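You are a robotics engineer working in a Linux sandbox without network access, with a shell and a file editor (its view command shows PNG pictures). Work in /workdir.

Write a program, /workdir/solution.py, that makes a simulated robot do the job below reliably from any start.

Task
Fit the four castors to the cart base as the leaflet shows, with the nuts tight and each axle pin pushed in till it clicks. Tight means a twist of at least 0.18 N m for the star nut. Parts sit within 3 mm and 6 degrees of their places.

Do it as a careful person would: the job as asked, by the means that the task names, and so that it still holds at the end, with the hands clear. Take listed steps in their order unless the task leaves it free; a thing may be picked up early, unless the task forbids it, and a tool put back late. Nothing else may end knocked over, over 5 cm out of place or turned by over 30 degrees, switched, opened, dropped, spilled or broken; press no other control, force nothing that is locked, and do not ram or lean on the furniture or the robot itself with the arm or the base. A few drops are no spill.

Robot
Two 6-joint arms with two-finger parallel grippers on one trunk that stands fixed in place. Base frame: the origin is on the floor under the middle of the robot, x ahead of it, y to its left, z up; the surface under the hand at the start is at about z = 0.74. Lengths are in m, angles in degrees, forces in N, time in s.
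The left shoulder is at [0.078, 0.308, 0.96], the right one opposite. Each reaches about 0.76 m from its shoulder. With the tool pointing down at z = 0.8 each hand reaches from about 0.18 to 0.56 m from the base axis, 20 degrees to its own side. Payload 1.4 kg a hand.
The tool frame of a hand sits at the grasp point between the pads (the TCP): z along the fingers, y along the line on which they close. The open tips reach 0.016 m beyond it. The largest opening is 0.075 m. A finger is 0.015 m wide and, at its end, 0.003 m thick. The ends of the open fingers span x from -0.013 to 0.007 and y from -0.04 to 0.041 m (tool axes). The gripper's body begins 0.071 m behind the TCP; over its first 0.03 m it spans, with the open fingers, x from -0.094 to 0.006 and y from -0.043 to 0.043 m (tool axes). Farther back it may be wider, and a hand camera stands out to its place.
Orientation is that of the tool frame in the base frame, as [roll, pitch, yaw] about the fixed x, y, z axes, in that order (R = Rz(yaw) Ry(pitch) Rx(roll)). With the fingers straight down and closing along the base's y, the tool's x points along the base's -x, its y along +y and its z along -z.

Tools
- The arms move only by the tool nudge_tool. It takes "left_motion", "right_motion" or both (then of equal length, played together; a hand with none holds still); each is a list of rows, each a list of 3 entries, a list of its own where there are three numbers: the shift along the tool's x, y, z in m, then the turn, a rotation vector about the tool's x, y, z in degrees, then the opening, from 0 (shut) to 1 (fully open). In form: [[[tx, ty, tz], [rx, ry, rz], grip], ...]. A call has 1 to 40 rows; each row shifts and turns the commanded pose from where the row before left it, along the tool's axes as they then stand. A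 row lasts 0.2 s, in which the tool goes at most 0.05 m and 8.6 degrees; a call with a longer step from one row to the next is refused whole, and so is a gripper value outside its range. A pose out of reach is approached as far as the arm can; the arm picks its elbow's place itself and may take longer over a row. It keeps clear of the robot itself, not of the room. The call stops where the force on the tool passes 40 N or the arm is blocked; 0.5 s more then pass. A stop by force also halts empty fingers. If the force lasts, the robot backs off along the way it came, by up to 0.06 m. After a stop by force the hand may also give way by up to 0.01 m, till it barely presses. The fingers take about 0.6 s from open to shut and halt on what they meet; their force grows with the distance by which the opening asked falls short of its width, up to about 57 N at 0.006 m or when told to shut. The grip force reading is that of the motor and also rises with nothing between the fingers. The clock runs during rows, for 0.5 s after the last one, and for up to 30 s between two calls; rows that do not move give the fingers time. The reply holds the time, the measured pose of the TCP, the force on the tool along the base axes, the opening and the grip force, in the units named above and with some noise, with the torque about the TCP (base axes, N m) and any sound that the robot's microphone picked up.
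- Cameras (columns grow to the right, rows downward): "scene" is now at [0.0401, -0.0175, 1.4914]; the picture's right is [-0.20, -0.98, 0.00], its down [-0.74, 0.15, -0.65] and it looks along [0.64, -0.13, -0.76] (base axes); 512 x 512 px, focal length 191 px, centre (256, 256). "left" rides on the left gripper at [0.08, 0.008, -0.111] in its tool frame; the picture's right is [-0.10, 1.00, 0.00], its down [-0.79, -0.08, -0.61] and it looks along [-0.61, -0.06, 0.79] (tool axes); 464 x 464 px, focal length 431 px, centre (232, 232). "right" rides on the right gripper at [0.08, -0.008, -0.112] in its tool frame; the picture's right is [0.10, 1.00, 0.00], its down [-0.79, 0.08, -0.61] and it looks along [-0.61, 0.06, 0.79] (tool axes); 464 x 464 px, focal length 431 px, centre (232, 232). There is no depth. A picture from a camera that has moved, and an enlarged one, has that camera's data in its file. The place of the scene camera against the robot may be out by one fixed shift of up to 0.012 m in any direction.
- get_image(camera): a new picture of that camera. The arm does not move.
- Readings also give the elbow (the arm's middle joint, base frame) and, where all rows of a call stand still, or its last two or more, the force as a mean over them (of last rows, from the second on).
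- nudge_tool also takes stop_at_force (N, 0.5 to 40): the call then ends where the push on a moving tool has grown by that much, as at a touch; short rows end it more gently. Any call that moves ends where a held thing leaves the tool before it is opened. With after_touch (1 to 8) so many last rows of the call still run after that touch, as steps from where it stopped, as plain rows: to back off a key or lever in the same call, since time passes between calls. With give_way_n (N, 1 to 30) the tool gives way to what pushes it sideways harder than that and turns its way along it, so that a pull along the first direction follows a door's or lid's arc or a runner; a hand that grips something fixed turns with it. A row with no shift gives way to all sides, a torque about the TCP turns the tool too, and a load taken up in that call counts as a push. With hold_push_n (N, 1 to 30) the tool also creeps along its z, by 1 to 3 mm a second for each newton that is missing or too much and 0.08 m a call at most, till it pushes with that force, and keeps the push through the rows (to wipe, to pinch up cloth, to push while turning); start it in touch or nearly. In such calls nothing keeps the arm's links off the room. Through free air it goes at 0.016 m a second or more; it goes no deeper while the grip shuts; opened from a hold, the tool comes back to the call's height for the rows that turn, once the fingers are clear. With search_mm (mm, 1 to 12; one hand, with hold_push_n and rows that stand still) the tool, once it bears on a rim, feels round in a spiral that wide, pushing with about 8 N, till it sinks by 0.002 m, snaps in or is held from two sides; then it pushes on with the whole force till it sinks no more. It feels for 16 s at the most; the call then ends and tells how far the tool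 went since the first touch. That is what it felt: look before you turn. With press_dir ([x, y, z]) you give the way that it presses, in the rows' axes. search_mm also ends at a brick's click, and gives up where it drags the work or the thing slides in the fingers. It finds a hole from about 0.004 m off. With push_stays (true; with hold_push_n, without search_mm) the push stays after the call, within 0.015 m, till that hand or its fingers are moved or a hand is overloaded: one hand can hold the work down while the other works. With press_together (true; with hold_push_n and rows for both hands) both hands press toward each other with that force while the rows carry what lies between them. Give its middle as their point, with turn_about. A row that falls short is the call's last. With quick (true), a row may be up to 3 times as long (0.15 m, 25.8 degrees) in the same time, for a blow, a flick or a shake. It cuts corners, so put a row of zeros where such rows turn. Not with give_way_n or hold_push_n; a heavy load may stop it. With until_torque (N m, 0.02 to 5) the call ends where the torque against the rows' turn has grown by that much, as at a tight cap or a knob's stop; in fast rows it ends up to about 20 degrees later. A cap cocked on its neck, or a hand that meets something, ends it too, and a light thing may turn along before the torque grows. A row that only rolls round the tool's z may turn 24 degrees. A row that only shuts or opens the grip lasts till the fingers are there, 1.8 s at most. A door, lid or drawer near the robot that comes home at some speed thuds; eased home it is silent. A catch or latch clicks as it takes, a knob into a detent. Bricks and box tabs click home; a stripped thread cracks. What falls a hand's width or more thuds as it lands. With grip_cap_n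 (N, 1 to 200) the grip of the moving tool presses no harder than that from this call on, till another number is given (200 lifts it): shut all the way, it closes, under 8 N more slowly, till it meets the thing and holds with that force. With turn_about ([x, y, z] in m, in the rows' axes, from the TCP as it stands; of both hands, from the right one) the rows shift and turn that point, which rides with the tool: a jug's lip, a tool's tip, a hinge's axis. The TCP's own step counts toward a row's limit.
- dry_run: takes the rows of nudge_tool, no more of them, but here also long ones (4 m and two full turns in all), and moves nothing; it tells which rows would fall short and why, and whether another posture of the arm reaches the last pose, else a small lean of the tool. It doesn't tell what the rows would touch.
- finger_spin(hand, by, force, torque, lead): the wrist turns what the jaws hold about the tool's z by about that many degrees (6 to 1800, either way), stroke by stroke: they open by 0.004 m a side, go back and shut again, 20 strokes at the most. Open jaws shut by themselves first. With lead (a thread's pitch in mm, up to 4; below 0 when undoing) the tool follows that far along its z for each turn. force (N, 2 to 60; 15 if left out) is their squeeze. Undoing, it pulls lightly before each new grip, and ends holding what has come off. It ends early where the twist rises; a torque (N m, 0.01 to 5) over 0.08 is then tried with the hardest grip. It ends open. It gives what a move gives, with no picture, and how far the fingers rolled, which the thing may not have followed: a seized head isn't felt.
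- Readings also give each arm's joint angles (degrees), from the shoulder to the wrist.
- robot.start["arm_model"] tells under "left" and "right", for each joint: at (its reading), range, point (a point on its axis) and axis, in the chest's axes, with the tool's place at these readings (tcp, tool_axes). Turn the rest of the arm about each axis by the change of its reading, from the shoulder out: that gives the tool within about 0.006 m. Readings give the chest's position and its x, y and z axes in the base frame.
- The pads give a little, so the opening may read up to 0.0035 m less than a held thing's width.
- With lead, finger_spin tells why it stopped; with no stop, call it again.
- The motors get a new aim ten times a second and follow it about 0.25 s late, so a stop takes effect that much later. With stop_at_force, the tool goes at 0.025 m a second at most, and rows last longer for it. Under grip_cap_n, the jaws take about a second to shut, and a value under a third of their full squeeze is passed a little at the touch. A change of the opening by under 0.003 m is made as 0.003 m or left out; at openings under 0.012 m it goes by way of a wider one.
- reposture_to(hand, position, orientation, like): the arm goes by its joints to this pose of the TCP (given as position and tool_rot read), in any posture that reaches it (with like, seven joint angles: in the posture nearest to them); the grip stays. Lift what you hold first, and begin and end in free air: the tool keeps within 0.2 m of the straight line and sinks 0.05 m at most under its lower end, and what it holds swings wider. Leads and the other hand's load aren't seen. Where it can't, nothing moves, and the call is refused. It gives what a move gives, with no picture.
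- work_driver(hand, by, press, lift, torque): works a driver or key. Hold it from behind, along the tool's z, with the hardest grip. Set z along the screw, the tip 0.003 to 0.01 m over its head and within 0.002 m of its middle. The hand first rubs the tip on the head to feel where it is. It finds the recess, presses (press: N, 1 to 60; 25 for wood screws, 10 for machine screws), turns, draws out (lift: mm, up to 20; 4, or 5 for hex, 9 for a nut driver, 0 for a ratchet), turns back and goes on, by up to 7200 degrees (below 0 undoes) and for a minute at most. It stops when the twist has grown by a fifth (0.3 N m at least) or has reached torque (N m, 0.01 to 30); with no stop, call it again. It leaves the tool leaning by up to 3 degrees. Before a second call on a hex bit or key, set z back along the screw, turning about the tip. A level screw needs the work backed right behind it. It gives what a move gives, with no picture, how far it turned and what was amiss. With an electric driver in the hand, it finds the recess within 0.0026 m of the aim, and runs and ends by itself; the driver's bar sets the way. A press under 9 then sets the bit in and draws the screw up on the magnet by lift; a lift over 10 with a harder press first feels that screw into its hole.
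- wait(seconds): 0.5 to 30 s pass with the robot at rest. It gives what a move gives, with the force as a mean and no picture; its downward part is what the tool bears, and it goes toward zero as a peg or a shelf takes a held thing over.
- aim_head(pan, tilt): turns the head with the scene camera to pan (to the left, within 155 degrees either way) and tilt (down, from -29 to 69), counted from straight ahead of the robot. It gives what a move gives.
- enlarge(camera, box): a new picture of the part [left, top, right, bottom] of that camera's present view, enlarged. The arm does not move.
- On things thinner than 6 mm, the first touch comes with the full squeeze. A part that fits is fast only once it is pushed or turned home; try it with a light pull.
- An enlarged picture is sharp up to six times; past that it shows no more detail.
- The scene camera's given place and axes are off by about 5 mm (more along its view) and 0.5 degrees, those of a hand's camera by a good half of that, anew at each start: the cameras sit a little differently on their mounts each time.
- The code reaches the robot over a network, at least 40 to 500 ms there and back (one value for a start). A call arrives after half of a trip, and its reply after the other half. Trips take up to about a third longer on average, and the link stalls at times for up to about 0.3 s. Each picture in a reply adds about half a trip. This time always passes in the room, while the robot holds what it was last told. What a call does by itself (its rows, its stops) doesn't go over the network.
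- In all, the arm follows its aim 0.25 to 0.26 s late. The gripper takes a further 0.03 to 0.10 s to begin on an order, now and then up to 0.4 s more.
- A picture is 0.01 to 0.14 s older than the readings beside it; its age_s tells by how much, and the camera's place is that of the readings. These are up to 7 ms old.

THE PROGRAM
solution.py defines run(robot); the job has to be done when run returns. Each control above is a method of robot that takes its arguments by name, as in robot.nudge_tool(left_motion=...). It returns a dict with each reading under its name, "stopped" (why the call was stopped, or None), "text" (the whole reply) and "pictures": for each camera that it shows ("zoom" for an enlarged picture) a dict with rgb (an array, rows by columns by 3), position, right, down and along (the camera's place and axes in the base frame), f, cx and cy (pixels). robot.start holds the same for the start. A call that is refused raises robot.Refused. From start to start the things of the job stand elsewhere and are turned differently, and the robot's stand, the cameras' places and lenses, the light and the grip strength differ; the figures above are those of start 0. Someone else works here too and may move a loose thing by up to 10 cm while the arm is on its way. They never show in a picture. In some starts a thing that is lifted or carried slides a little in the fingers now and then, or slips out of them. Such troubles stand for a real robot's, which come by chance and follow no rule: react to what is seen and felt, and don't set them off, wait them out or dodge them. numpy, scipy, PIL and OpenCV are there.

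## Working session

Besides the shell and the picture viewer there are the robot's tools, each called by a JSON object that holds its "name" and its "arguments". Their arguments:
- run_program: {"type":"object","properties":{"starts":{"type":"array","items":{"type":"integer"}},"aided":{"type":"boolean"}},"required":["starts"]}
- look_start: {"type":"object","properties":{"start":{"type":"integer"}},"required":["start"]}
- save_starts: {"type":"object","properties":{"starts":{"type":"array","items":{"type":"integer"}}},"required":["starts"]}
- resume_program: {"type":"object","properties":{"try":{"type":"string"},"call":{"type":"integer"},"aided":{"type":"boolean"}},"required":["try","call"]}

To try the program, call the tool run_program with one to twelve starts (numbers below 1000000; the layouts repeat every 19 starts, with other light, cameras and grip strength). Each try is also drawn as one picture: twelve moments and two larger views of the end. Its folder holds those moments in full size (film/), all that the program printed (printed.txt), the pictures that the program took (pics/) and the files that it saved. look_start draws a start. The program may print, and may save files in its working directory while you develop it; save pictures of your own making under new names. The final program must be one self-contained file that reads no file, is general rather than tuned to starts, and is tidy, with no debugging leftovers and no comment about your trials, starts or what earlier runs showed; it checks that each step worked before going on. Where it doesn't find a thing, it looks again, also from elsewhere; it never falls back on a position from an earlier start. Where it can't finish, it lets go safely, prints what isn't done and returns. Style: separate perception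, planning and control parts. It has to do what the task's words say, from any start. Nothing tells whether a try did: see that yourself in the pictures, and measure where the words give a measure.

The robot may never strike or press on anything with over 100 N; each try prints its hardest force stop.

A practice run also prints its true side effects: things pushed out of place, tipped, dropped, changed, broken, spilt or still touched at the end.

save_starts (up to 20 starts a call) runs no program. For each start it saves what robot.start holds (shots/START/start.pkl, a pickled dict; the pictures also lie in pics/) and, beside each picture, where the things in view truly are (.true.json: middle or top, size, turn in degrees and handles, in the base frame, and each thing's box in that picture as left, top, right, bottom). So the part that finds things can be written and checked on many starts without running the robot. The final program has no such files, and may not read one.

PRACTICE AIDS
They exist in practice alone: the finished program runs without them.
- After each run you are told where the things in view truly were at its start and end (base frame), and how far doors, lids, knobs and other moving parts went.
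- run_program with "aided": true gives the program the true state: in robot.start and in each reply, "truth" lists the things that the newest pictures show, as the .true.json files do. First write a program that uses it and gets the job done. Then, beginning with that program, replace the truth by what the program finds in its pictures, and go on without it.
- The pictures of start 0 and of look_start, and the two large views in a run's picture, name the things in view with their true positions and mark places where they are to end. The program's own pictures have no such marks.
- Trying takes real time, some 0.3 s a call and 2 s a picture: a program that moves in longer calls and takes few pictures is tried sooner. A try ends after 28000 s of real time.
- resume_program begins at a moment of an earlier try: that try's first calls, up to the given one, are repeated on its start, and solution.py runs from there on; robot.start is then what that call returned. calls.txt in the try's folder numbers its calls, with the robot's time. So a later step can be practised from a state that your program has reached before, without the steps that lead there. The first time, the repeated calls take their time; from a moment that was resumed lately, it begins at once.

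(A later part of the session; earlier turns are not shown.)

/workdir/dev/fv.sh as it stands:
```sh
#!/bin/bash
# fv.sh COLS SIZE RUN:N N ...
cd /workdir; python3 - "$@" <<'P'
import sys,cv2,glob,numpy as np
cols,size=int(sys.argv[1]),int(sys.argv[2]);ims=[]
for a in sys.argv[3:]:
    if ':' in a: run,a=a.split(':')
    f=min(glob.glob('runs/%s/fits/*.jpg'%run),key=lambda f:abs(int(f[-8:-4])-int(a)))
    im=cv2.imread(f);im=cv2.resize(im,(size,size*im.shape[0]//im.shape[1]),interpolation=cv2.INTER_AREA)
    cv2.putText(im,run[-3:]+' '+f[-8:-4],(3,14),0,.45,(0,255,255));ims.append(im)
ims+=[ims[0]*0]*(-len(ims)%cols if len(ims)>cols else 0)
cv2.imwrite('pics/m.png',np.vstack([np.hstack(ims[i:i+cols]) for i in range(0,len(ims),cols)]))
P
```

View /workdir/pics/m.png

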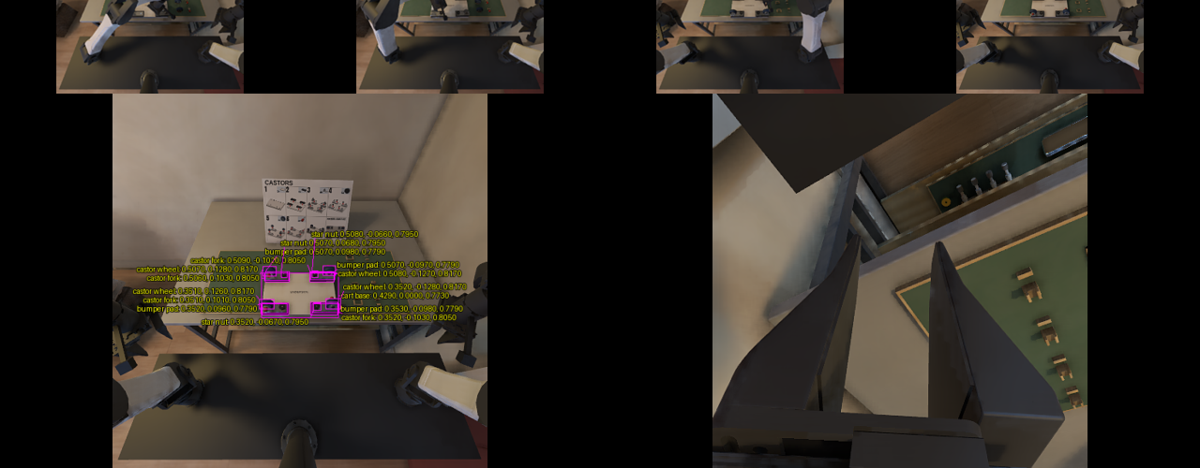

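```bash
cd /workdir && cat dev/lg.sh; W=170 dev/lg.sh 027_start126 660 1086 | head -190
```

```text
#!/bin/bash
# lg.sh RUN FROM TO [all] : log lines, without glide/feed unless all
awk -v a=$2 -v b=$3 '{n=substr($1,2)+0} n>=a && n<=b' /workdir/runs/$1/log.txt | if [ -z "$4" ]; then grep -vE "glide|feed|stops so far"; else grep -v "stops so far"; fi | python3 -c "
import sys,re
for l in sys.stdin:
    l=l.rstrip()
    if ' look ' in l or ' survey ' in l:
        w=l.split();k=[x for x in w[2:] if '*' in x or x.startswith('base') or not ':' in x];o=[float(x.split(':')[1]) for x in w[2:] if ':' in x and x not in k]
        l=' '.join(w[:2]+k)+(' (%d others %.2f..%.2f)'%(len(o),min(o),max(o)) if o else '')
    l=re.sub(r' +',' ',l).replace('[ ','[').replace(' ]',']');l=re.sub(r'(\.\d\d)\d+',r'\1',l)
    print(l[:${W:-150}])
"
[664] look pad*:0.75 base:0.58
[664] entered pad left 0.3 [-0.85 0.43 0.27] 0.4 true-belief [0.8 0.9 0.7]
[667] look base:0.71 (2 others 0.75..0.77)
[667] placed pad 0.76 [-0.42 0.37 0.02] 0.1
[672] survey base:0.81 lost [] (21 others 0.57..0.82)
[672] ===== fork (1, -1) [0.51 -0.11]
[672] pick fork [0.39 0.22 0.77] (1, -1) start 0.0 total 6.4 left grip 2 0 29
[674] look base:0.68 fork*:0.61 (3 others 0.60..0.74)
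[674] hover change [-0.29 -0.5 0.08 -0.06 -0. 0.01]
[679] look base:0.78 fork*:0.59 (2 others 0.63..0.68)
[683] gripped fork gap 27.4 short 0.4
[685] look fork*:0.57 (3 others 0.59..0.75)
[685] held fork 0.57 gap 27.4 vs grip [0.71 -0.04 0.41 0.04 -0.13 -0.08]
[685] drop fork 6.4 29 [0.39 -0.01]
[688] look fork*:0.48 base:0.63 (4 others 0.71..0.84)
[699] adopt fork 1 0 [0.52 0.44 0.62 0.14 0.2 0.19 0.16]
[699] look base:0.66 fork*:0.62 (3 others 0.74..0.85)
[699] pick fork [0.47 0.22 0.77] (1, -1) start 0.0 total 6.5 left grip 2 0 10
[702] look base:0.78 fork*:0.61 (3 others 0.64..0.73)
[702] hover change [0.02 0.12 -0.02 -0.01 -0. 0.14]
[707] look base:0.78 fork*:0.59 (1 others 0.50..0.50)
[711] gripped fork gap 27.7 short -0.4
[713] slid fork 0.49 -> 0.58 [0.88 -0.19 0.19 0.4 0.13 0.21]
[713] look fork*:0.58 (1 others 0.53..0.53)
[713] held fork 0.58 gap 27.7 vs grip [-0.21 -0.19 -0.31 0.41 0.13 0.21]
[713] drop fork 6.5 10 [0.43 -0.01]
[716] look fork*:0.49 base:0.84 (4 others 0.06..0.87)
[735] adopt fork 1 1 [0.28 0.36 0.32 0.22 0.19 0.19 0.13]
[735] look base:0.81 fork*:0.00 (4 others 0.08..0.85)
[740] adopt fork 1 0 [0.47 0.48 0.35 0.35 0.31 0.29 0.36]
[740] survey base:0.81 lost [] (21 others 0.14..0.83)
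[740] pick fork [0.39 -0.01 0.8] (1, -1) start 1.6 total 3.1 right grip 9 30 0
[742] adopt fork 1 0 [0.44 0.45 0.33 0.32 0.22 0.22 0.19]
[742] look base:0.83 fork*:0.40 (8 others 0.15..0.82)
[742] hover change [-1.95 0.03 -0.24 -0.08 0.08 0.8]
[747] adopt fork 1 0 [0.48 0.33 0.39 0.22 0.21 0.2 0.19]
[747] look base:0.72 fork*:0.48 (7 others 0.14..0.86)
[751] gripped fork gap 31.7 short 1.3
[753] look fork*:0.63 base:0.70 (8 others 0.07..0.81)
[753] held fork 0.63 gap 31.7 vs grip [1.83 -0.33 0.44 0.21 0.52 -0.23]
[753] drop fork 0.6 0 [0.51 -0.11]
[756] look base*:0.77 (9 others 0.14..0.79)
[761] look fork*:0.68 base:0.76 (6 others 0.18..0.75)
[765] look fork*:0.70 base:0.70 (6 others 0.25..0.82)
[765] gate fork aim 0.0 [0.86 -0.94 16.38] 0.2 true-belief [-1.8 -1.5 0.5]
[774] look fork*:0.70 base:0.63 (6 others 0.26..0.82)
[774] entered fork left 0.3 [0.15 -0.52 0.28] 0.3 true-belief [-2.3 -2.2 0.6]
[777] look base:0.77 (9 others 0.12..0.81)
[777] placed fork 0.71 [0.58 -0.46 0.17] 0.2
[777] ===== fork (1, 1) [0.5 0.1]
[777] pick fork [0.55 0.22 0.77] (1, 1) start 0.3 total 0.7 left grip 3 10 0
[781] look base:0.71 fork*:0.59 (3 others 0.59..0.67)
[781] hover change [-0.17 -0.61 0.03 -0.03 0.06 -0.16]
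[786] look base:0.78 fork*:0.58 (2 others 0.66..0.82)
[790] gripped fork gap 27.4 short -1.2
[792] look fork*:0.58 base:0.81 (2 others 0.69..0.84)
[792] held fork 0.58 gap 27.4 vs grip [0.67 0.03 -0.93 -0.12 0.16 0.09]
[792] drop fork 0.2 0 [0.5 0.1]
[795] look base*:0.62 (7 others 0.00..0.86)
[800] look fork*:0.56 base:0.51 (4 others 0.69..0.87)
[804] look fork*:0.57 (4 others 0.75..0.86)
[804] gate fork aim 0.0 [-2.05 -0.87 19.32] 0.5 true-belief [1.1 -1.4 0.8]
[818] look fork*:0.54 base:0.61 (2 others 0.69..0.87)
[818] entered fork left 0.8 [-0.57 0.39 0.82] 0.5 true-belief [1.4 -0.8 1.3]
[821] look base:0.56 (6 others 0.01..0.79)
[821] placed fork 0.59 [-0.49 0.46 0.29] 0.2
[821] ===== fork (-1, -1) [0.35 -0.11]
[821] pick fork [0.63 0.22 0.77] (-1, -1) start 4.2 total 6.0 left grip 5 15 0
[824] look fork*:0.55 (1 others 0.48..0.48)
[824] hover change [1.83 -1.34 -0.06 -0.02 -0.04 -0.21]
[829] look fork*:0.56 (1 others 0.49..0.49)
[833] gripped fork gap 32.0 short -0.0
[835] slid fork 0.25 -> 0.65 [0.72 3.4 -4.44 -6.23 0.56 0.41]
[835] look fork*:0.66 (1 others 0.41..0.41)
[835] held fork 0.66 gap 32.0 vs grip [3.39 3.44 0.75 -6.33 0.66 0.44]
[835] drop fork 6.3 14 [0.43 -0.01]
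[838] slid fork 0.40 -> 0.55 [-1.04 -0.48 2.27 0.69 -2.29 -0.27]
[838] look fork*:0.54 base:0.74 (7 others 0.55..0.80)
[857] adopt fork 1 0 [0.46 0.32 0.44 0.19 0.19 0.16 0.1]
[857] look base:0.78 fork*:0.54 (9 others 0.56..0.81)
[857] pick fork [0.43 -0.01 0.8] (-1, -1) start 0.0 total 0.0 right grip 2 0 0
[861] look base:0.68 fork*:0.64 (5 others 0.09..0.85)
[861] hover change [-0.91 -0.87 0.5 1.25 0.31 0.17]
[866] look base:0.75 fork*:0.64 (5 others 0.02..0.88)
[870] gripped fork gap 27.4 short 1.7
[872] look fork*:0.61 base:0.76 (5 others 0.04..0.88)
[872] held fork 0.61 gap 27.4 vs grip [0.1 0.13 1.07 -0.16 0.28 -0.03]
[872] drop fork 0.0 0 [0.35 -0.11]
[875] look base*:0.68 (4 others 0.22..0.89)
[880] look fork*:0.63 base:0.75 (2 others 0.14..0.49)
[884] look fork*:0.64 base:0.78 (2 others 0.01..0.51)
[884] gate fork aim 0.0 [0.27 0.02 18.11] 0.2 true-belief [-1.1 0.7 0.9]
[893] look fork*:0.65 base:0.71 (1 others 0.44..0.44)
[893] entered fork left 0.9 [0.64 -0.44 0.87] 0.3 true-belief [-1.5 1.1 0.1]
[896] look base:0.74 (3 others 0.10..0.71)
[896] placed fork 0.70 [0.4 -0.57 -0.07] 0.1
[896] ===== fork (-1, 1) [0.35 0.09]
[899] adopt fork 1 0 [0.43 0.56 0.17 0.27 0.14 0.22 0.11]
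[899] look base:0.80 fork*:0.55 (3 others 0.34..0.90)
[899] grab fork [0.31 0.07 0.75] inf None []
[899] grab fork [0.31 0.07 0.75] inf None []
[904] adopt fork 1 0 [0.51 0.46 0.4 0.4 0.33 0.2 0.21]
[904] survey base:0.72 lost [] (21 others 0.51..0.86)
[904] TROUBLE no fork can be got at
[906] adopt fork 1 0 [0.64 0.32 0.31 0.34 0.17 0.15 0.02]
[906] look base:0.71 fork*:0.71 (1 others 0.80..0.80)
[906] grab fork [0.39 0.16 0.76] inf None []
[906] stretch -2.4 left [0. 52. -50.] 0.02 0.07 9.66
[908] look base:0.36 (4 others 0.24..0.88)
[908] hover change [0.19 -0.06 -0.24 0.04 0.02 -0.03]
[913] look base:0.53 (5 others 0.13..0.87)
[925] look base:0.65 (4 others 0.00..0.86)
[927] adopt fork 1 1 [0.26 0.33 0.19 0.18 0.17 0.16 0.13]
[927] look base:0.73 fork*:0.00 (4 others 0.46..0.84)
[927] TROUBLE the fork is no longer where it was
[933] adopt fork 1 0 [0.49 0.39 0.29 0.35 0.33 0.26 0.27]
[933] survey base:0.73 lost [] (21 others 0.49..0.86)
[935] adopt fork 1 0 [0.38 0.12 0.18 0.16 0.14 0.08 0.02]
[935] look base:0.69 fork*:0.44 (3 others 0.59..0.80)
[935] grab fork [0.41 0.13 0.79] 10.7 ('left', -22, 0.03) [3.54 1. 6.5 0.]
[938] adopt fork 1 0 [0.61 0.48 0.59 0.38 0.34 0.32 0.28]
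[938] look base:0.54 fork*:0.55 (2 others 0.48..0.79)
[938] hover change [-77.2 50.9 -38.15 -7.44 14.47 86.99]
[938] grab fork [0.32 0.19 0.75] 11.2 ('left', 54, 0.03) [4.2 0. 6.5 0.]
[940] look base:0.49 (15 others 0.00..0.79)
[940] hover change [0.05 -0.1 -0.11 -0.08 -0.09 0.03]
[945] look base:0.25 (4 others 0.04..0.54)
[949] gripped fork gap 0.0 short 1.0
[951] TROUBLE the fingers did not get hold of the fork
[954] adopt fork 1 0 [0.39 0.29 0.15 0.15 0.17 0.17 0.13]
[954] look base:0.82 fork*:0.38 (2 others 0.40..0.82)
[954] grab fork [0.3 0.26 0.76] 12.0 ('left', 45, 0.03) [6.77 2. 6.5 0.]
[956] adopt fork 1 1 [0.33 0.17 0.16 0.25 0.18 0.15 0.1]
[956] look base:0.61 fork*:0.00 (15 others 0.00..0.79)
[956] TROUBLE the fork is no longer where it was
[961] adopt fork 1 0 [0.46 0.55 0.31 0.43 0.39 0.31 0.2]
[961] survey base:0.73 lost [] (21 others 0.49..0.87)
[963] adopt fork 1 0 [0.59 0.43 0.35 0.35 0.19 0.1 0.05]
[963] look base:0.71 fork*:0.58 (3 others 0.64..0.83)
[963] grab fork [0.35 0.09 0.79] 10.9 ('right', 45, 0.03) [2.6 1. 6.5 0.]
[967] look (2 others 0.29..0.64)
[967] hover change [0. 0. 0.01 -0. 0. 0.01]
[972] adopt fork 1 0 [0.39 0.38 0.26 0.22 0.17 0.17 0.13]
[972] look base:0.66 fork*:0.74 (2 others 0.65..0.72)
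[972] TROUBLE things look different from near by
[975] adopt fork 1 0 [0.41 0.35 0.35 0.18 0.26 0.21 0.18]
[975] look base:0.76 fork*:0.52 (2 others 0.47..0.81)
[975] grab fork [0.31 0.1 0.75] inf None []
[975] grab fork [0.31 0.1 0.75] inf None []
[980] adopt fork 1 0 [0.45 0.44 0.49 0.39 0.35 0.27 0.31]
[980] survey base:0.73 lost [] (21 others 0.45..0.87)
[980] TROUBLE no fork can be got at
[982] adopt fork 1 0 [0.35 0.35 0.33 0.28 0.27 0.22 0.06]
[982] look base:0.76 fork*:0.34 (1 others 0.79..0.79)
[982] grab fork [0.3 0.08 0.8] 5.8 ('left', 10, 0.00) [6.33 1. 6.5 0.]
[985] adopt fork 1 0 [0.41 0.48 0.5 0.25 0.31 0.21 0.1]
[985] look base:0.68 fork*:0.48 (1 others 0.76..0.76)
[985] hover change [22.59 27.85 -19.02 -28.38 86.59 -32.06]
[985] grab fork [0.3 0.1 0.76] inf None []
[988] look base:0.68 (3 others 0.05..0.77)
[988] hover change [-0.08 -0.22 -0.02 -0.01 0.02 0.]
[993] look base:0.65 (3 others 0.09..0.78)
[1000] look base:0.72 (3 others 0.14..0.73)
[1004] adopt fork 1 0 [0.63 0.5 0.44 0.37 0.34 0.27 0.26]
[1004] look base:0.66 fork*:0.63 (2 others 0.49..0.78)
[1004] grab fork [0.39 0.16 0.76] inf None []
[1004] stretch -2.4 left [0. 52. -70.] 0.02 0.07 8.31
[1006] look base:0.65 (4 others 0.38..0.85)
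[1006] hover change [1.13 0.5 -0.09 -0.99 3.97 -0.84]
[1011] adopt fork 1 0 [0.55 0.42 0.19 0.18 0.16 0.15 0.07]
[1011] look base:0.67 fork*:0.54 (4 others 0.58..0.87)
[1023] look base:0.67 (4 others 0.01..0.85)
[1025] adopt fork 1 0 [0.24 0.13 0.55 0.2 0.22 0.07 -0.01]
[1025] look base:0.65 fork*:0.66 (4 others 0.58..0.82)
[1025] grab fork [0.46 0.11 0.76] inf None []
[1025] grab fork [0.46 0.11 0.76] inf None []
[1030] adopt fork 1 0 [0.5 0.46 0.57 0.39 0.39 0.28 -0.02]
[1030] survey base:0.74 lost [] (21 others 0.46..0.86)
[1030] TROUBLE no fork can be got at
[1032] adopt fork 1 0 [0.32 0.4 0.1 0.12 0.12 0.11 0.1]
[1032] look base:0.58 fork*:0.44 (3 others 0.57..0.86)
[1032] grab fork [0.4 0.14 0.78] 12.9 ('left', -22, 0.03) [10.75 3. 6.5 0.]
[1035] adopt fork 1 0 [0.58 0.48 0.46 0.36 0.25 0.22 0.26]
[1035] look base:0.60 fork*:0.58 (2 others 0.44..0.77)
[1035] hover change [-35.13 39.89 -23.61 13.14 15.21 87.22]
[1035] grab fork [0.35 0.2 0.76] 10.3 ('left', 54, 0.03) [4.44 0. 6.5 0.]
[1037] look base:0.51 (18 others 0.01..0.81)
[1037] hover change [0.06 0.01 -0. -0.07 0.02 0.07]
[1042] look base:0.29 (6 others 0.08..0.75)
[1046] gripped fork gap 0.0 short 0.0
```

```bash
cd /workdir && W=200 dev/lg.sh 027_start126 686 735 a | cut -c1-130 | head -70; dev/fv.sh 3 400 027_start126:688 699 716 735 742 899
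```

```text
[688] look fork*:0.48 base:0.63 (4 others 0.71..0.84)
[689] glide 22.0 left 19.9 [-0.82 2.81 0. 0.72 0.02 0.22]
[690] glide 18.0 left 16.2 [0.16 1.22 0. 0.2 -0.34 0.24]
[691] glide 14.0 left 14.7 [-0.63 1.12 0. 0.27 -0.2 -0.07]
[692] glide 10.0 left 10.0 [-0.15 -0.68 0. -0.27 -0.15 0.05]
[693] glide 6.0 left 6.0 [-1.26 0.34 0. 0.06 0.16 -0.16]
[694] glide 2.0 left 1.0 [-1.39 1.25 0. 0.37 0.56 -0.07]
[695] feed -2.0 left 0.6 [0. 0.] [-0.59 0.24 0. 0.1 0.38 -0.06]
[699] adopt fork 1 0 [0.52 0.44 0.62 0.14 0.2 0.19 0.16]
[699] look base:0.66 fork*:0.62 (3 others 0.74..0.85)
[699] pick fork [0.47 0.22 0.77] (1, -1) start 0.0 total 6.5 left grip 2 0 10
[702] look base:0.78 fork*:0.61 (3 others 0.64..0.73)
[702] hover change [0.02 0.12 -0.02 -0.01 -0. 0.14]
[704] glide 21.7 left 21.8 [-0.39 -0.67 -0. -0.01 0.12 -0.08]
[705] glide 17.3 left 19.3 [0.71 -0.58 0. -0. 0.02 0.02]
[706] glide 13.0 left 13.8 [0.38 -0.08 0. -0. 0.02 0.02]
[707] look base:0.78 fork*:0.59 (1 others 0.50..0.50)
[708] glide 8.7 left 8.6 [0.92 0.89 0. -0.03 0.19 0.09]
[709] glide 4.3 left 3.3 [0.6 1.09 0. -0.03 0.19 0.09]
[710] glide 0.0 left -0.4 [1.06 1.69 0. -0.01 -0.21 0.1]
[711] gripped fork gap 27.7 short -0.4
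[713] slid fork 0.49 -> 0.58 [0.88 -0.19 0.19 0.4 0.13 0.21]
[713] look fork*:0.58 (1 others 0.53..0.53)
[713] held fork 0.58 gap 27.7 vs grip [-0.21 -0.19 -0.31 0.41 0.13 0.21]
[713] drop fork 6.5 10 [0.43 -0.01]
[716] look fork*:0.49 base:0.84 (4 others 0.06..0.87)
[717] glide 22.0 left 20.6 [1.35 0.76 0. 0.58 -0.32 0.09]
[718] glide 18.0 left 19.6 [0.95 -0.05 0. 0.36 -0.09 0.09]
[719] glide 14.0 left 14.8 [-0.3 -0.04 0. 0.01 0.1 0.1]
[720] glide 10.0 left 11.0 [0.99 -0.94 0. -0.32 -0.27 -0.18]
[721] glide 6.0 left 5.0 [-0.67 1.09 0. 0.01 0.12 -0.1]
[722] glide 2.0 left 4.0 [-1.16 0.3 0. 0.01 0.12 -0.2]
[723] feed 1.0 left 3.7 [0. 0.] [-1.25 0.1 0. 0.01 0.12 -0.2]
[724] feed -2.0 left 3.6 [0. 0.] [-0.45 -0.21 0. 0.01 0.11 -0.1]
[725] feed -4.4 left 3.3 [0. 0.] [0.47 -1.22 0. -0.12 0.08 -0.2]
[726] feed -4.7 left 3.7 [0. 0.] [0.86 -1.32 0. -0.27 -0.2 0.12]
[727] feed -4.7 left 3.6 [0. 0.] [0.57 -1.22 0. -0.22 -0.11 0.01]
[728] feed -5.2 left 3.5 [0. 0.] [0.77 -1.22 0. -0.22 -0.11 0.01]
[729] feed -5.7 left 3.3 [0. 0.] [0.55 -1.01 0. -0.32 -0.28 0.02]
[730] feed -6.3 left 3.1 [0. 0.] [0.26 -0.91 0. -0.13 -0.16 0.01]
[731] feed -6.9 left 3.2 [0. 0.] [0.66 -0.91 0. -0.13 -0.15 0.01]
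[735] adopt fork 1 1 [0.28 0.36 0.32 0.22 0.19 0.19 0.13]
[735] look base:0.81 fork*:0.00 (4 others 0.08..0.85)
```

View /workdir/pics/m.png

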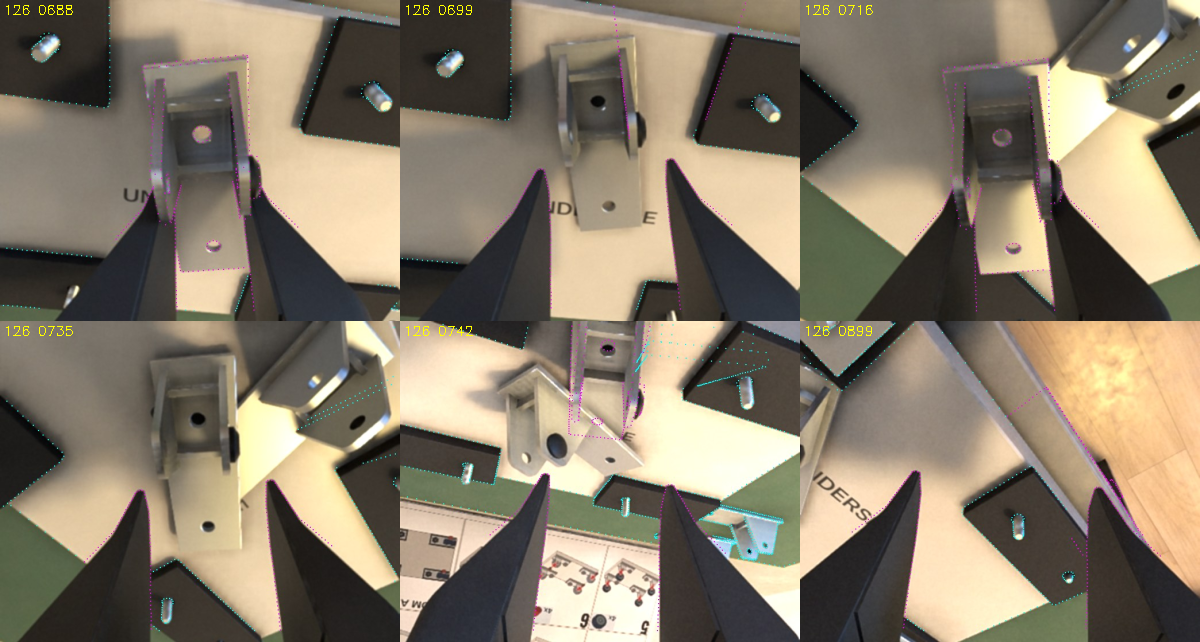

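```bash
cd /workdir && W=150 dev/lg.sh 027_start133 820 860 | head -40; echo ...; W=150 dev/lg.sh 027_start133 1135 1362 | head -100
```

```text
[822] stroke 12 gap 23.8 [0.86 0.99 0.9 -0.09 0.15 0.19]
[823] HEARD stopped in row 5 (right hand): the torque grew by the amount asked; the commanded pose is now the measured one ['stopped in row 5 (right h
[823] end False turned 32 twist -0.06 u6 0.00 [1.86 1.92 1.48 0.2 -0.03 -0.]
[824] wrench 0.24 u [0.05 -0.21 0.41 -0.79 0.22 2.41]
[825] wrench 0.3 u [-0.02 -0.39 0.75 -1.12 0.14 2.67]
[826] wrench 0.32 u [-0.05 -0.53 1.04 -1.42 0.17 2.96]
[827] wrench 0.37 u [-0.03 -0.54 1.05 -1.45 0.27 3.27]
[828] wrench 0.45 u [0.04 -0.62 1.2 -1.62 0.41 3.54]
[829] wrench 0.46 u [-0.02 -0.63 1.23 -1.66 0.41 3.67]
[833] look base:0.67 nut*:0.67 (6 others 0.46..0.84)
[833] nut height 0.6 seen [-0.14 0.03 1.17]
[833] ===== nut (1, 1) [0.49 -0.02]
[833] pick nut [0.54 -0.45 0.75] (1, 1) start 0.0 total 0.4 right grip 2 0 0
[836] adopt nut 1 0 [0.42 0.31 0.35 0.24 0.19 0.02 0.]
[836] look nut*:0.42 (4 others 0.44..0.74)
[836] hover change [1.22 0.15 0.08 0.03 0.02 -0.]
[841] look nut*:0.54 (2 others 0.62..0.62)
[845] gripped nut gap 23.8 short -0.6
[847] look nut*:0.65 (3 others 0.48..0.71)
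[847] held nut 0.65 gap 23.8 vs grip [-0.86 0.04 -2.15 -0.12 1.09 0.]
[847] drop nut 0.4 0 [0.49 -0.03]
[848] HEARD stopped in row 5 (right hand): the held thing left the tool; the commanded pose is now the measured one ['stopped in row 5 (right hand): t
[848] TROUBLE the hand was stopped on its way
[849] TROUBLE the nut slipped out
[850] resumed [-0.02 -0.03 0.06 -0.03 0. -0.02]
[855] adopt nut 1 0 [0.72 0.46 0.38 0.21 0.01 0.19 0.14]
[855] survey base:0.72 lost [] (21 others 0.55..0.88)
[855] pick nut [0.55 -0.41 0.75] (1, 1) start 0.0 total 0.4 right grip 2 0 0
[857] adopt nut 1 0 [0.44 0.34 0.29 0.19 0.06]
[857] look nut*:0.44 (5 others 0.47..0.68)
[857] hover change [0.5 -0.22 0.07 0.06 0.07 -0.]
...
[1135] adopt wheel 1 0 [0.63 0.22 0.17 0.16 0.]
[1135] look base:0.78 wheel*:0.63 (8 others 0.51..0.84)
[1135] grab nut [0.7 -0.32 0.75] 16.8 ('right', 54, 0.02) [10.71 1. 3. 4.]
[1138] look (1 others 0.85..0.85)
[1138] hover change [0.08 0. -0.03 -0.1 -0.02 0.08]
[1143] look (1 others 0.62..0.62)
[1147] gripped nut gap 0.0 short -0.5
[1149] TROUBLE the fingers did not get hold of the nut
[1152] adopt nut 1 1 [0.39 0.2 0.18]
[1152] look nut*:0.00 (2 others 0.67..0.72)
[1152] TROUBLE the nut is no longer where it was
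[1157] adopt nut 1 1 [0.65 0.31 0.17 0.16 0.09 0.08 -0.26]
[1157] survey base:0.80 lost ['nut'] (20 others 0.61..0.88)
[1159] adopt nut 1 1 [0.36 0.34]
[1159] look nut*:0.00 (3 others 0.68..0.77)
[1164] adopt nut 1 1 []
[1164] look nut*:0.00
[1166] adopt nut 1 1 [0.16 0.1 0.07 0. 0. 0. 0.]
[1166] look nut*:0.00 (1 others 0.69..0.69)
[1168] adopt nut 1 0 [0.47 0.18 0.15 0.08 0.04 0. 0.]
[1168] look base:0.47 nut*:0.55 (4 others 0.55..0.81)
[1168] grab nut [0.45 -0. 0.8] 3.3 ('right', 10, 0.02) [6.36 4. 6.5 0.]
[1172] adopt nut 1 0 [0.44 0.34 0.31 0.]
[1172] look base:0.55 nut*:0.51 (4 others 0.61..0.81)
[1172] hover change [2.52 -1.72 -1.61 0.19 3.35 -0.43]
[1177] adopt nut 1 0 [0.38 0.42 0.41 0.39 0.29 0.04 0.03]
[1177] look base:0.43 nut*:0.47 (4 others 0.59..0.79)
[1181] gripped nut gap 0.0 short -3.1
[1183] TROUBLE the fingers did not get hold of the nut
[1183] pick nut [0.46 -0.01 0.79] (-1, 1) start 7.0 total 14.0 right grip 7 50 0
[1186] adopt nut 1 1 [0.29 0.38 0.35 0.22 0.2 0.16 0.]
[1186] look base:0.52 nut*:0.00 (4 others 0.51..0.82)
[1186] TROUBLE the nut is no longer where it was
[1191] adopt nut 1 1 [0.67 0.35 0.17 0.17 -0.06 0.09 0.07]
[1191] survey base:0.80 lost ['nut'] (20 others 0.62..0.88)
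[1193] adopt nut 1 0 [0.45 0.33 0.44 0.25 0.25 0.22 0.15]
[1193] look base:0.66 nut*:0.53 (5 others 0.56..0.82)
[1193] grab nut [0.47 0.03 0.79] 12.7 ('left', 26, 0.02) [3.46 1. 6.5 4.]
[1196] adopt nut 1 0 [0.15 0.39 0.16 0.12 0.11 0.1 0.]
[1196] look base:0.58 nut*:0.44 (4 others 0.52..0.79)
[1196] hover change [-11.12 9.69 9.77 0.09 -9.02 0.14]
[1196] grab nut [0.45 0.04 0.8] 12.2 ('left', 34, 0.02) [1.47 1. 6.5 0.]
[1199] adopt nut 1 0 [0.36 0.18 0.11 0.08 -0.08 0. 0.]
[1199] look base:0.55 nut*:0.43 (4 others 0.48..0.79)
[1199] hover change [-5.27 -5.15 1.61 0.34 -5.24 -0.23]
[1204] look base:0.71 (6 others 0.00..0.81)
[1208] gripped nut gap 0.0 short -1.6
[1210] TROUBLE the fingers did not get hold of the nut
[1213] adopt nut 1 0 [0.33 0.29 0.36 0.06 0. 0.]
[1213] look base:0.66 nut*:0.48 (6 others 0.38..0.85)
[1213] grab nut [0.46 0.05 0.79] 11.7 ('left', 54, 0.02) [1.03 1. 6.5 0.]
[1216] look (4 others 0.01..0.77)
[1216] hover change [0.03 -0.04 -0.11 0.01 -0.01 -0.01]
[1221] look base:0.64 (5 others 0.10..0.75)
[1225] gripped nut gap 0.0 short 0.6
[1227] TROUBLE the fingers did not get hold of the nut
[1230] adopt nut 1 1 [0.01 0.11 0.07 0. -0.03 -0.07 0.]
[1230] look base:0.54 nut*:0.00 (7 others 0.54..0.84)
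[1230] TROUBLE the nut is no longer where it was
[1235] adopt nut 1 1 [0.67 0.36 0.08 0.18 0.09 0.08 -0.13]
[1235] survey base:0.80 lost ['nut'] (20 others 0.63..0.88)
[1237] adopt nut 1 1 [0.18 0.13 0.21 0.2 0.18 0.07 0.06]
[1237] look base:0.64 nut*:0.00 (4 others 0.56..0.81)
[1241] adopt nut 1 1 []
[1241] look nut*:0.00 (2 others 0.67..0.76)
[1243] adopt nut 1 1 [0.29 0.29 0.22 0.16 0.15 0.15 0.06]
[1243] look base:0.69 nut*:0.00 (5 others 0.60..0.77)
[1248] adopt nut 1 1 []
[1248] look nut*:0.00
[1251] adopt nut 1 1 [0.38 0. 0. 0. 0. 0. 0.]
[1251] look nut*:0.00 (1 others 0.61..0.61)
[1255] adopt nut 1 1 [0.34 0.2 0.2 0.17 0.11 0.01 0.]
[1255] look base:0.79 nut*:0.00 (5 others 0.50..0.82)
[1259] adopt nut 1 1 [0.35 0.31 0.31 0.24 0.14 0. -0.2]
[1259] look base:0.60 nut*:0.00 (6 others 0.41..0.74)
[1261] adopt nut 1 1 []
[1261] look nut*:0.00 (3 others 0.46..0.82)
[1264] adopt nut 1 1 [0.36 0.02 0. 0.01 0. 0. 0.]
[1264] look nut*:0.00 (1 others 0.43..0.43)
[1267] adopt nut 1 0 [0.47 0.33 0.04 0.09 0. 0.]
[1267] look base:0.76 nut*:0.57 (10 others 0.53..0.84)
[1267] pick nut [0.46 -0.16 0.79] (-1, 1) start 5.8 total 6.5 right grip 5 35 0
[1269] adopt nut 1 1 [0.33 0.12 0.18 0.14 0.11 0.01 0.]
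[1269] look base:0.86 nut*:0.00 (6 others 0.23..0.79)
[1269] TROUBLE the nut is no longer where it was
[1275] adopt nut 1 1 [0.68 0.35 0.17 0.07 0.17 0.07 -0.13]
[1275] survey base:0.80 lost ['nut'] (20 others 0.62..0.88)
[1277] adopt nut 1 0 [0.39 0.3 0.18 0.13 0.02 0. 0.]
[1277] look base:0.84 nut*:0.48 (7 others 0.44..0.84)
[1277] grab nut [0.47 -0.04 0.79] 9.6 ('right', 45, 0.02) [1.84 2. 6.5 0.]
[1280] adopt nut 1 1 [0.07 0.14 0.05 0.04 0.03 0. 0.]
[1280] look nut*:0.00 (5 others 0.46..0.83)
[1280] TROUBLE the nut is no longer where it was
[1285] adopt nut 1 1 [0.65 0.35 0.24 0.08 0.09 0.07 -0.13]
[1285] survey base:0.80 lost ['nut'] (20 others 0.61..0.88)
[1287] adopt nut 1 0 [0.38 0.41 0.16 0.12 0.04 0. 0.]
[1287] look base:0.74 nut*:0.30 (5 others 0.60..0.82)
[1287] grab nut [0.49 -0.05 0.79] 4.8 ('left', 42, 0.02) [1.41 0. 3. 0.]
[1290] adopt nut 1 1 [0.34 0.39 0.5 0.25 0.24 0.13 0.06]
[1290] look base:0.77 nut*:0.00 (17 others 0.34..0.78)
```

```bash
cd /workdir && cat src/p3_vision.py
```

```text
# ---------------------------------------------------------------- perception: what is believed

class Belief:
    """One Gaussian over the small corrections of every frame and joint."""

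    def __init__(self):
        self.x, self.P = np.zeros(0), np.zeros((0, 0))

    def claim(self, count):
        self.x, self.P = np.pad(self.x, (0, count)), np.pad(self.P, (0, count))
        return np.arange(len(self.x) - count, len(self.x))

    def reset(self, index, sigma):
        self.x[index] = self.P[index] = self.P[:, index] = 0
        self.loosen(index, sigma)

    def loosen(self, index, sigma):
        self.P[index, index] += np.square(sigma)


def spread(shift_mm, turn_deg):
    return np.r_[np.ones(3) * shift_mm * MM, np.ones(3) * turn_deg * DEG]


class Frame:
    """A pose that rides on a parent, known up to a correction in the belief; with a shape, a thing."""
    SWELL = dict(pin=.03, nut=.012, wheel=.003, fork=.002)   # how much larger or smaller light may make a thing look

    def __init__(self, belief, kind=None, shape=None):
        self.belief, self.index, self.swell = belief, belief.claim(6), belief.claim(1)
        self.kind, self.shape = kind, shape or SHAPES.get(kind)
        self.parent, self.anchor, self.cache = None, np.eye(4), (None, None)
        self.lost, self.sighted, self.score, self.misses = True, False, 0., 0

    def put(self, T, parent, sigma):
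        self.parent, self.anchor = parent, inv(parent.T) @ T if parent else T
        self.lost = self.sighted = False
        self.belief.reset(self.index, sigma)
        self.belief.reset(self.swell, self.SWELL.get(self.kind, 0))
        return self

    def loosen(self, sigma):
        self.belief.loosen(self.index, sigma)

    @property
    def local(self):
        change = self.belief.x[self.index]
        key = change.tobytes() + self.anchor.tobytes()
        if self.cache[0] != key:
            self.cache = key, moved(self.anchor, change)
        return self.cache[1]

    @property
    def T(self):
        return self.parent.T @ self.local if self.parent else self.local

    @property
    def middle(self):
        return apply(self.T, self.shape.centre)

    def twists(self):
        """How the frame moves, as speed at the origin and spin, with each number of the belief."""
        S = self.parent.twists() if self.parent else np.zeros((6, len(self.belief.x)))
        R = self.parent.T[:3, :3] if self.parent else np.eye(3)
        S[:, self.index] = np.block([[R, np.cross(self.T[:3, 3], R.T).T], [0 * R, R]])
        return S


class Tool:
    """Where a gripper truly is: the read joint angles plus fixed offsets and a part that wanders with posture."""
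    OFFSET = np.array([1.5, 2, 2, 3, 3, 3]) * DEG
    WANDER = np.array([.2, .3, .3, .5, .4, .4]) * DEG

    def __init__(self, belief, chain, T):
        self.belief, self.chain, self.q = belief, chain, chain.inverse(T)
        self.fixed, self.wandering = belief.claim(6), belief.claim(6)
        belief.reset(self.fixed, self.OFFSET)
        belief.reset(self.wandering, self.WANDER)
        self.seen_at, self.cache = self.q, (None, None)

    @property
    def offset(self):
        return self.belief.x[self.fixed] + self.belief.x[self.wandering]

    @property
    def T(self):
        q = self.q + self.offset
        if self.cache[0] != q.tobytes():
            self.cache = q.tobytes(), self.chain.forward(q)
        return self.cache[1]

    @property
    def strange(self):
        """Whether the fixed offsets are still all but unknown."""
        return np.sqrt(self.belief.P[self.fixed, self.fixed] / self.OFFSET ** 2).mean() > .6

    def twists(self):
        J = self.chain.jacobian(self.q + self.offset)
        J[:3] += np.cross(self.T[:3, 3], J[3:].T).T
        S = np.zeros((6, len(self.belief.x)))
        S[:, self.fixed] = S[:, self.wandering] = J
        return S

    def drift(self):
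        """Forgets the wandering part by as much as the posture has changed since the last picture."""
        kept = np.exp(-np.linalg.norm(self.q - self.seen_at) / 1.5 - .02)
        self.belief.x[self.wandering] *= kept
        self.belief.P[self.wandering] *= kept
        self.belief.P[:, self.wandering] *= kept
        self.belief.loosen(self.wandering, self.WANDER * np.sqrt(1 - kept ** 2))
        self.seen_at = self.q


# ---------------------------------------------------------------- perception: pictures

def camera_pose(picture):
    axes = np.array([picture["right"], picture["down"], picture["along"]]).T
    return pose(Rotation.from_matrix(axes).as_matrix(), picture["position"])


class View:
    """A picture with its camera: projects edges and finds them again in the pixels."""
    OPPONENT = np.array([[1 / 3, 1 / 3, 1 / 3], [2.5, -2.5, 0], [-.75, -.75, 1.5]], np.float32).T
    TONES = np.array([[0, 0, 0], [-1, .6, .67], [0, .5, 0], [0, -.4, 1.3]], np.float32)
    BORDER = 96
    HAND_ROWS = 365   # a hand camera sees only the gripper below this row

    def __init__(self, picture, camera, near=False):
        self.camera, self.f, self.near = camera, picture["f"], near
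        self.centre = np.array([picture["cx"], picture["cy"]])
        self.rgb = cv2.GaussianBlur(picture["rgb"].astype(np.float32), (0, 0), .7)
        self.limit = np.array([self.rgb.shape[1], self.HAND_ROWS if near else self.rgb.shape[0]])
        self.slopes, self.maps = None, {}

    def pixels(self, P, T=None):
        Y = apply(inv(self.camera.T if T is None else T), P)
        return self.f * Y[..., :2] / np.maximum(Y[..., 2:], .01) + self.centre

    def inside(self, uv, margin=3):
        return ((uv > margin) & (uv < self.limit - margin)).all(-1)

    def on_plane(self, uv, z):
        T = self.camera.T
        ray = T[:3, :3] @ np.r_[(uv - self.centre) / self.f, 1]
        return T[:3, 3] + ray * (z - T[2, 3]) / ray[2]

    def edges(self, shape, T, blockers=(), clip=True, swell=0.):
        """Visible edge points of a shape: place, pixel, inward normal in the picture, tone, weight."""
        C = self.camera.T
        rows = shape.outline(apply(inv(T), C[:3, 3]))
        rows[rows[:, 9] == GLOSSY, 9] = ANY if self.near else DARK
        P = apply(T, rows[:, :3])
        uv = self.pixels(P + swell * (P - apply(T, shape.centre)), C)
        seen = self.inside(uv) if clip else np.ones(len(P), bool)
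        for other, into, margin in blockers:
            eye, Q = apply(into, C[:3, 3]), apply(into, P)
            rays = (Q - eye) / np.linalg.norm(Q - eye, axis=1)[:, None]
            for solid in other.solids:
                near = seen & (np.linalg.norm(np.cross(rays, solid.centre - eye), axis=1) < solid.radius + margin)
                if near.any():
                    seen[near] = ~solid.hides(eye, Q[near], margin)
        rows, P, uv = rows[seen], P[seen], uv[seen]
        along, inward = (self.pixels(P + 1e-4 * rows[:, k:k + 3] @ T[:3, :3].T, C) - self.pixels(P, C) for k in (3, 6))
        normal = along[:, ::-1] * (-1, 1) / (np.linalg.norm(along, axis=1)[:, None] + 1e-12)
        normal *= np.where((normal * inward).sum(1) < 0, -1, 1)[:, None]
        return np.c_[P, uv, normal, rows[:, 9:]]

    def contrast(self, step, tone):
        """Strength of a step in log colour, for the tone that is expected on its inner side."""
        step = step @ self.OPPONENT
        return np.where(tone == ANY, np.linalg.norm(step, axis=-1), (step * self.TONES[tone]).sum(-1))

    def match(self, edges, reach):
        """For each edge point, the distance along its normal to the likeliest edge, and how clear that is."""
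        uv, normal = edges[:, None, 3:5], edges[:, None, 5:7]
        s = np.arange(-reach - 1, reach + 1.1, .5)
        profile = 0
        for aside in (-1.5, 0, 1.5):
            at = (uv + s[:, None] * normal + aside * normal[..., ::-1] * (1, -1) - .5).astype(np.float32)
            profile = profile + cv2.remap(self.rgb, at[..., 0], at[..., 1], cv2.INTER_LINEAR,
                                          borderMode=cv2.BORDER_REPLICATE) / 3
        step = profile[:, 2:] - profile[:, :-2]
        slope = np.linalg.norm(step, axis=2)
        strength = self.contrast(step / (profile[:, 1:-1] + 12), edges[:, 7:8].astype(int))[:, 1:-1].clip(0)
        peak = (slope[:, 1:-1] >= slope[:, :-2]) & (slope[:, 1:-1] > slope[:, 2:])
        merit = peak * strength / (strength + .06) * np.exp(-.5 * (s[2:-2] / reach) ** 2)
        i, k = np.arange(len(edges)), merit.argmax(1)
        a, b, c = slope[i, k], slope[i, k + 1], slope[i, k + 2]
        found = merit[i, k] > 0
        clear = ((strength[i, k] - .012) / (strength[i, k] + .04)).clip(0)
        return found * (s[k + 2] + .25 * (a - c) / np.minimum(a - 2 * b + c, -1e-9)), found * clear

    def free_of(self, things, margin=0):
        """The pixels that none of the things covers."""
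        taken = np.zeros(self.rgb.shape[:2], np.uint8)
        for thing in things:
            for solid in thing.shape.solids:
                cv2.fillConvexPoly(taken, cv2.convexHull(self.pixels(apply(thing.T, solid.corners)).astype(np.int32)), 1)
        return cv2.dilate(taken, np.ones((2 * margin + 1,) * 2)) == 0

    def rings(self, solid, T, scales):
        """Rows and columns of pixels on a solid's outline, drawn at each of the scales."""
        uv = self.pixels(apply(T, solid.corners))
        rings = np.concatenate([uv.mean(0) + scale * (uv - uv.mean(0)) for scale in scales])
        return tuple(np.clip(rings, 0, self.limit - 1).astype(int).T[::-1])

    def darkness(self, solid, T, others):
        """The share of a solid's outline that is filled with black which none of the other things accounts for."""
        inner, outer = self.rings(solid, T, (.3, .55, .8)), self.rings(solid, T, (1.6, 2, 2.4))
        black, around = (self.contrast(np.log(self.rgb[at] + 12), DARK) for at in (inner, outer))
        return np.mean((black > np.percentile(around, 55) + .12) & self.free_of(others)[inner])

    def reds(self, others):
        """The pixels that are as red as a pin's head and that none of the other things accounts for."""
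        return (self.rgb[..., 0] + 12 > 1.65 * (self.rgb[..., 1] + 12)) & self.free_of(others, 2)

    def response(self, tone, sector):
        """Half-size map of how well an edge of this tone and direction fits at each pixel."""
        key = tone, sector % (8 if tone == ANY else 16)
        if key not in self.maps:
            if self.slopes is None:
                half = np.log(cv2.resize(self.rgb, None, fx=.5, fy=.5, interpolation=cv2.INTER_AREA) + 12)
                self.slopes = cv2.Sobel(half, -1, 1, 0) / 8, cv2.Sobel(half, -1, 0, 1) / 8
            (dx, dy), c, s = self.slopes, np.float32(np.cos(sector * np.pi / 8)), np.float32(np.sin(sector * np.pi / 8))
            fit = (self.contrast(dx * c + dy * s, tone) - np.abs(self.contrast(dy * c - dx * s, tone))).clip(0)
            fit = cv2.GaussianBlur(cv2.dilate(fit / (fit + .05), np.ones((3, 3))), (0, 0), 1)
            fit[self.limit[1] // 2:] = .25
            self.maps[key] = np.pad(fit, self.BORDER, constant_values=.25)
        return self.maps[key]

    def slide(self, edges, span, count=80, peaks=1):
        """The best shifts in pixels, within the span, of a set of edge points, each with its score."""
        span = min(int(span / 2) + 1, self.BORDER * 2 // 3)
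        cells = (edges[:, 3:5] / 2).astype(int) + self.BORDER - span
        usable = ((cells >= 0) & (cells < self.limit // 2 + 2 * (self.BORDER - span))).all(1)
        if usable.sum() < max(8, len(edges) / 2):
            return [(0., np.zeros(2))]
        weight = np.cumsum(edges[:, 8] * usable)
        picked = np.searchsorted(weight, (np.arange(count) + .5) / count * weight[-1])
        sectors = np.round(heading(edges[picked, 5:7]) * 8 / np.pi)
        total = np.zeros((2 * span + 1, 2 * span + 1), np.float32)
        for u, v, tone, sector in np.c_[cells[picked], edges[picked, 7], sectors].astype(int).tolist():
            total += self.response(tone, sector)[v:v + 2 * span + 1, u:u + 2 * span + 1]
        best = []
        for _ in range(peaks):
            _, top, _, at = cv2.minMaxLoc(total)
            best.append((top / count, 2. * (np.array(at) - span)))
            cv2.circle(total, at, 12, 0, -1)
        return best


class Fit:
    """Corrects the belief until the edges of the given things lie on those of one picture."""
    NOISE = 1.2

    def __init__(self, view, things, blockers):
        self.view, self.things, self.blockers = view, things, blockers
        self.belief = view.camera.belief
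        self.prior = self.belief.x.copy()
        self.scores, self.counts, self.information = {}, {}, None

    def edges(self, things=None):
        """The visible edge points of each thing."""
        view, eye = self.view, self.view.camera.T[:3, 3]
        poses = {b: b.T for b in self.blockers + self.things}
        rays = {b: apply(T, b.shape.centre) - eye for b, T in poses.items()}
        cones = {b: (r / np.linalg.norm(r), np.arcsin(min(1, b.shape.radius / np.linalg.norm(r)))) for b, r in rays.items()}

        def overlap(a, b):
            return np.arccos(np.clip(a[0] @ b[0], -1, 1)) < a[1] + b[1]

        field = view.camera.T[:3, :3] @ np.r_[(view.limit / 2 - view.centre) / view.f, 1]
        field = field / np.linalg.norm(field), np.arctan(np.linalg.norm(view.limit) / 2 / view.f)
        found = {}
        for thing in things or self.things:
            if overlap(cones[thing], field):
                others = [(b.shape, inv(poses[b]), (.8 if b.kind == "finger" else -.3) * MM) for b in self.blockers
                          if b is not thing and overlap(cones[b], cones[thing])]
                edges = view.edges(thing.shape, poses[thing], others, swell=self.belief.x[thing.swell])
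                if len(edges) > 3:
                    found[thing] = edges
        return found

    def share(self, thing):
        """How much of a thing's outline is in the picture and not hidden."""
        return len(self.edges([thing]).get(thing, ())) / max(1, len(self.view.edges(thing.shape, thing.T, clip=False)))

    def jacobian(self, found):
        """Change of each edge point's pixel along its normal with each number of the belief."""
        C, camera = self.view.camera.T, self.view.camera.twists()
        blocks = []
        for thing, edges in found.items():
            Y, n = apply(inv(C), edges[:, :3]), edges[:, 5:7]
            g = (self.view.f / Y[:, 2:] * np.c_[n, -(n * Y[:, :2]).sum(1) / Y[:, 2]]) @ C[:3, :3].T
            blocks.append(np.c_[g, np.cross(edges[:, :3], g)] @ (thing.twists() - camera))
            blocks[-1][:, thing.swell[0]] = (g * (edges[:, :3] - thing.middle)).sum(1)
        return np.concatenate(blocks)

    def solve(self, J, distance, weight, scale):
        used = np.flatnonzero(np.abs(J).max(0) > 1e-6)
        J, P = J[:, used], self.belief.P
        target = distance + J @ (self.belief.x - self.prior)[used]
        error = distance
        for _ in range(3):
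            w = weight / (1 + (error / scale) ** 2) ** 2 / self.NOISE ** 2
            H = J.T @ (J * w[:, None])
            A = np.eye(len(used)) + H @ P[np.ix_(used, used)]
            change = P[:, used] @ np.linalg.solve(A, J.T @ (w * target))
            error = target - J @ change[used]
        self.belief.x[:] = self.prior + change
        self.information = used, A, H
        return error

    def doubt(self, found):
        """Typical uncertainty, in pixels, of where these edges lie."""
        J = self.jacobian(found)
        return np.sqrt(((J @ self.belief.P) * J).sum(1).mean())

    def jumps(self, found, span, peaks=1):
        """Slides and rolls the given edges over the picture as one; gives the beliefs with which they fit best."""
        edges = np.concatenate(list(found.values()))
        offset = edges[:, 3:5] - edges[:, 3:5].mean(0)
        grid = np.arange(-2, 3) if span > 24 else np.arange(-1, 2)
        trials, moves, beliefs = [], [], []
        for roll, zoom in product(grid * 1.5 * DEG, grid * .02):
            move = zoom * offset + roll * offset[:, ::-1] * (-1, 1)
            trial = edges.copy()
            trial[:, 3:5] += move
            trials += [(score, move + slid) for score, slid in self.view.slide(trial, span, 150, min(peaks, 2))]
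        for _, move in sorted(trials, key=lambda t: -t[0]):
            if len(moves) < peaks and all(np.abs(move - other).mean() > 5 for other in moves):
                moves.append(move)
                self.solve(self.jacobian(found), (move * edges[:, 5:7]).sum(1), edges[:, 8], 1e3)
                beliefs.append(self.belief.x.copy())
                self.undo()
        return beliefs

    def lock(self, span=12):
        """Finds the edges as far off as the belief allows; the greater the doubt, the more starts are tried."""
        found = self.edges()
        doubt = self.doubt(found) if found else 0
        if doubt < 2:
            return self.refine()
        starts, ends = self.jumps(found, span + 3 * doubt, 1 if doubt < 8 else 4), []
        for start in starts if len(starts) > 1 else []:
            self.belief.x[:] = start
            self.refine((16, 12, 9, 7, 5, 3))
            ends.append((sum(score * self.counts[t] for t, score in self.scores.items()), self.belief.x.copy()))
        self.belief.x[:] = max(ends, key=lambda e: e[0])[1] if ends else starts[0]
        self.refine()

    def refine(self, reaches=(7, 5, 4, 3, 2, 2)):
        self.scores, self.counts = {}, {}
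        for reach in reaches:
            found = self.edges()
            if not found:
                return
            edges = np.concatenate(list(found.values()))
            distance, clear = self.view.match(edges, reach)
            error = self.solve(self.jacobian(found), distance, clear * edges[:, 8], .35 * reach + .2)
        hits = clear * np.exp(-.5 * (error / .8) ** 2)
        ends = np.cumsum([len(e) for e in found.values()])[:-1]
        self.counts = {t: e[:, 8].sum() for t, e in found.items()}
        self.scores = {t: np.average(h, weights=found[t][:, 8]) for t, h in zip(found, np.split(hits, ends))}

    def keep(self):
        if self.information:
            (used, A, H), P = self.information, self.belief.P
            P -= P[:, used] @ np.linalg.solve(A, H) @ P[used]
            P[:] = (P + P.T) / 2

    def undo(self):
        self.belief.x[:] = self.prior
        self.information = None
```

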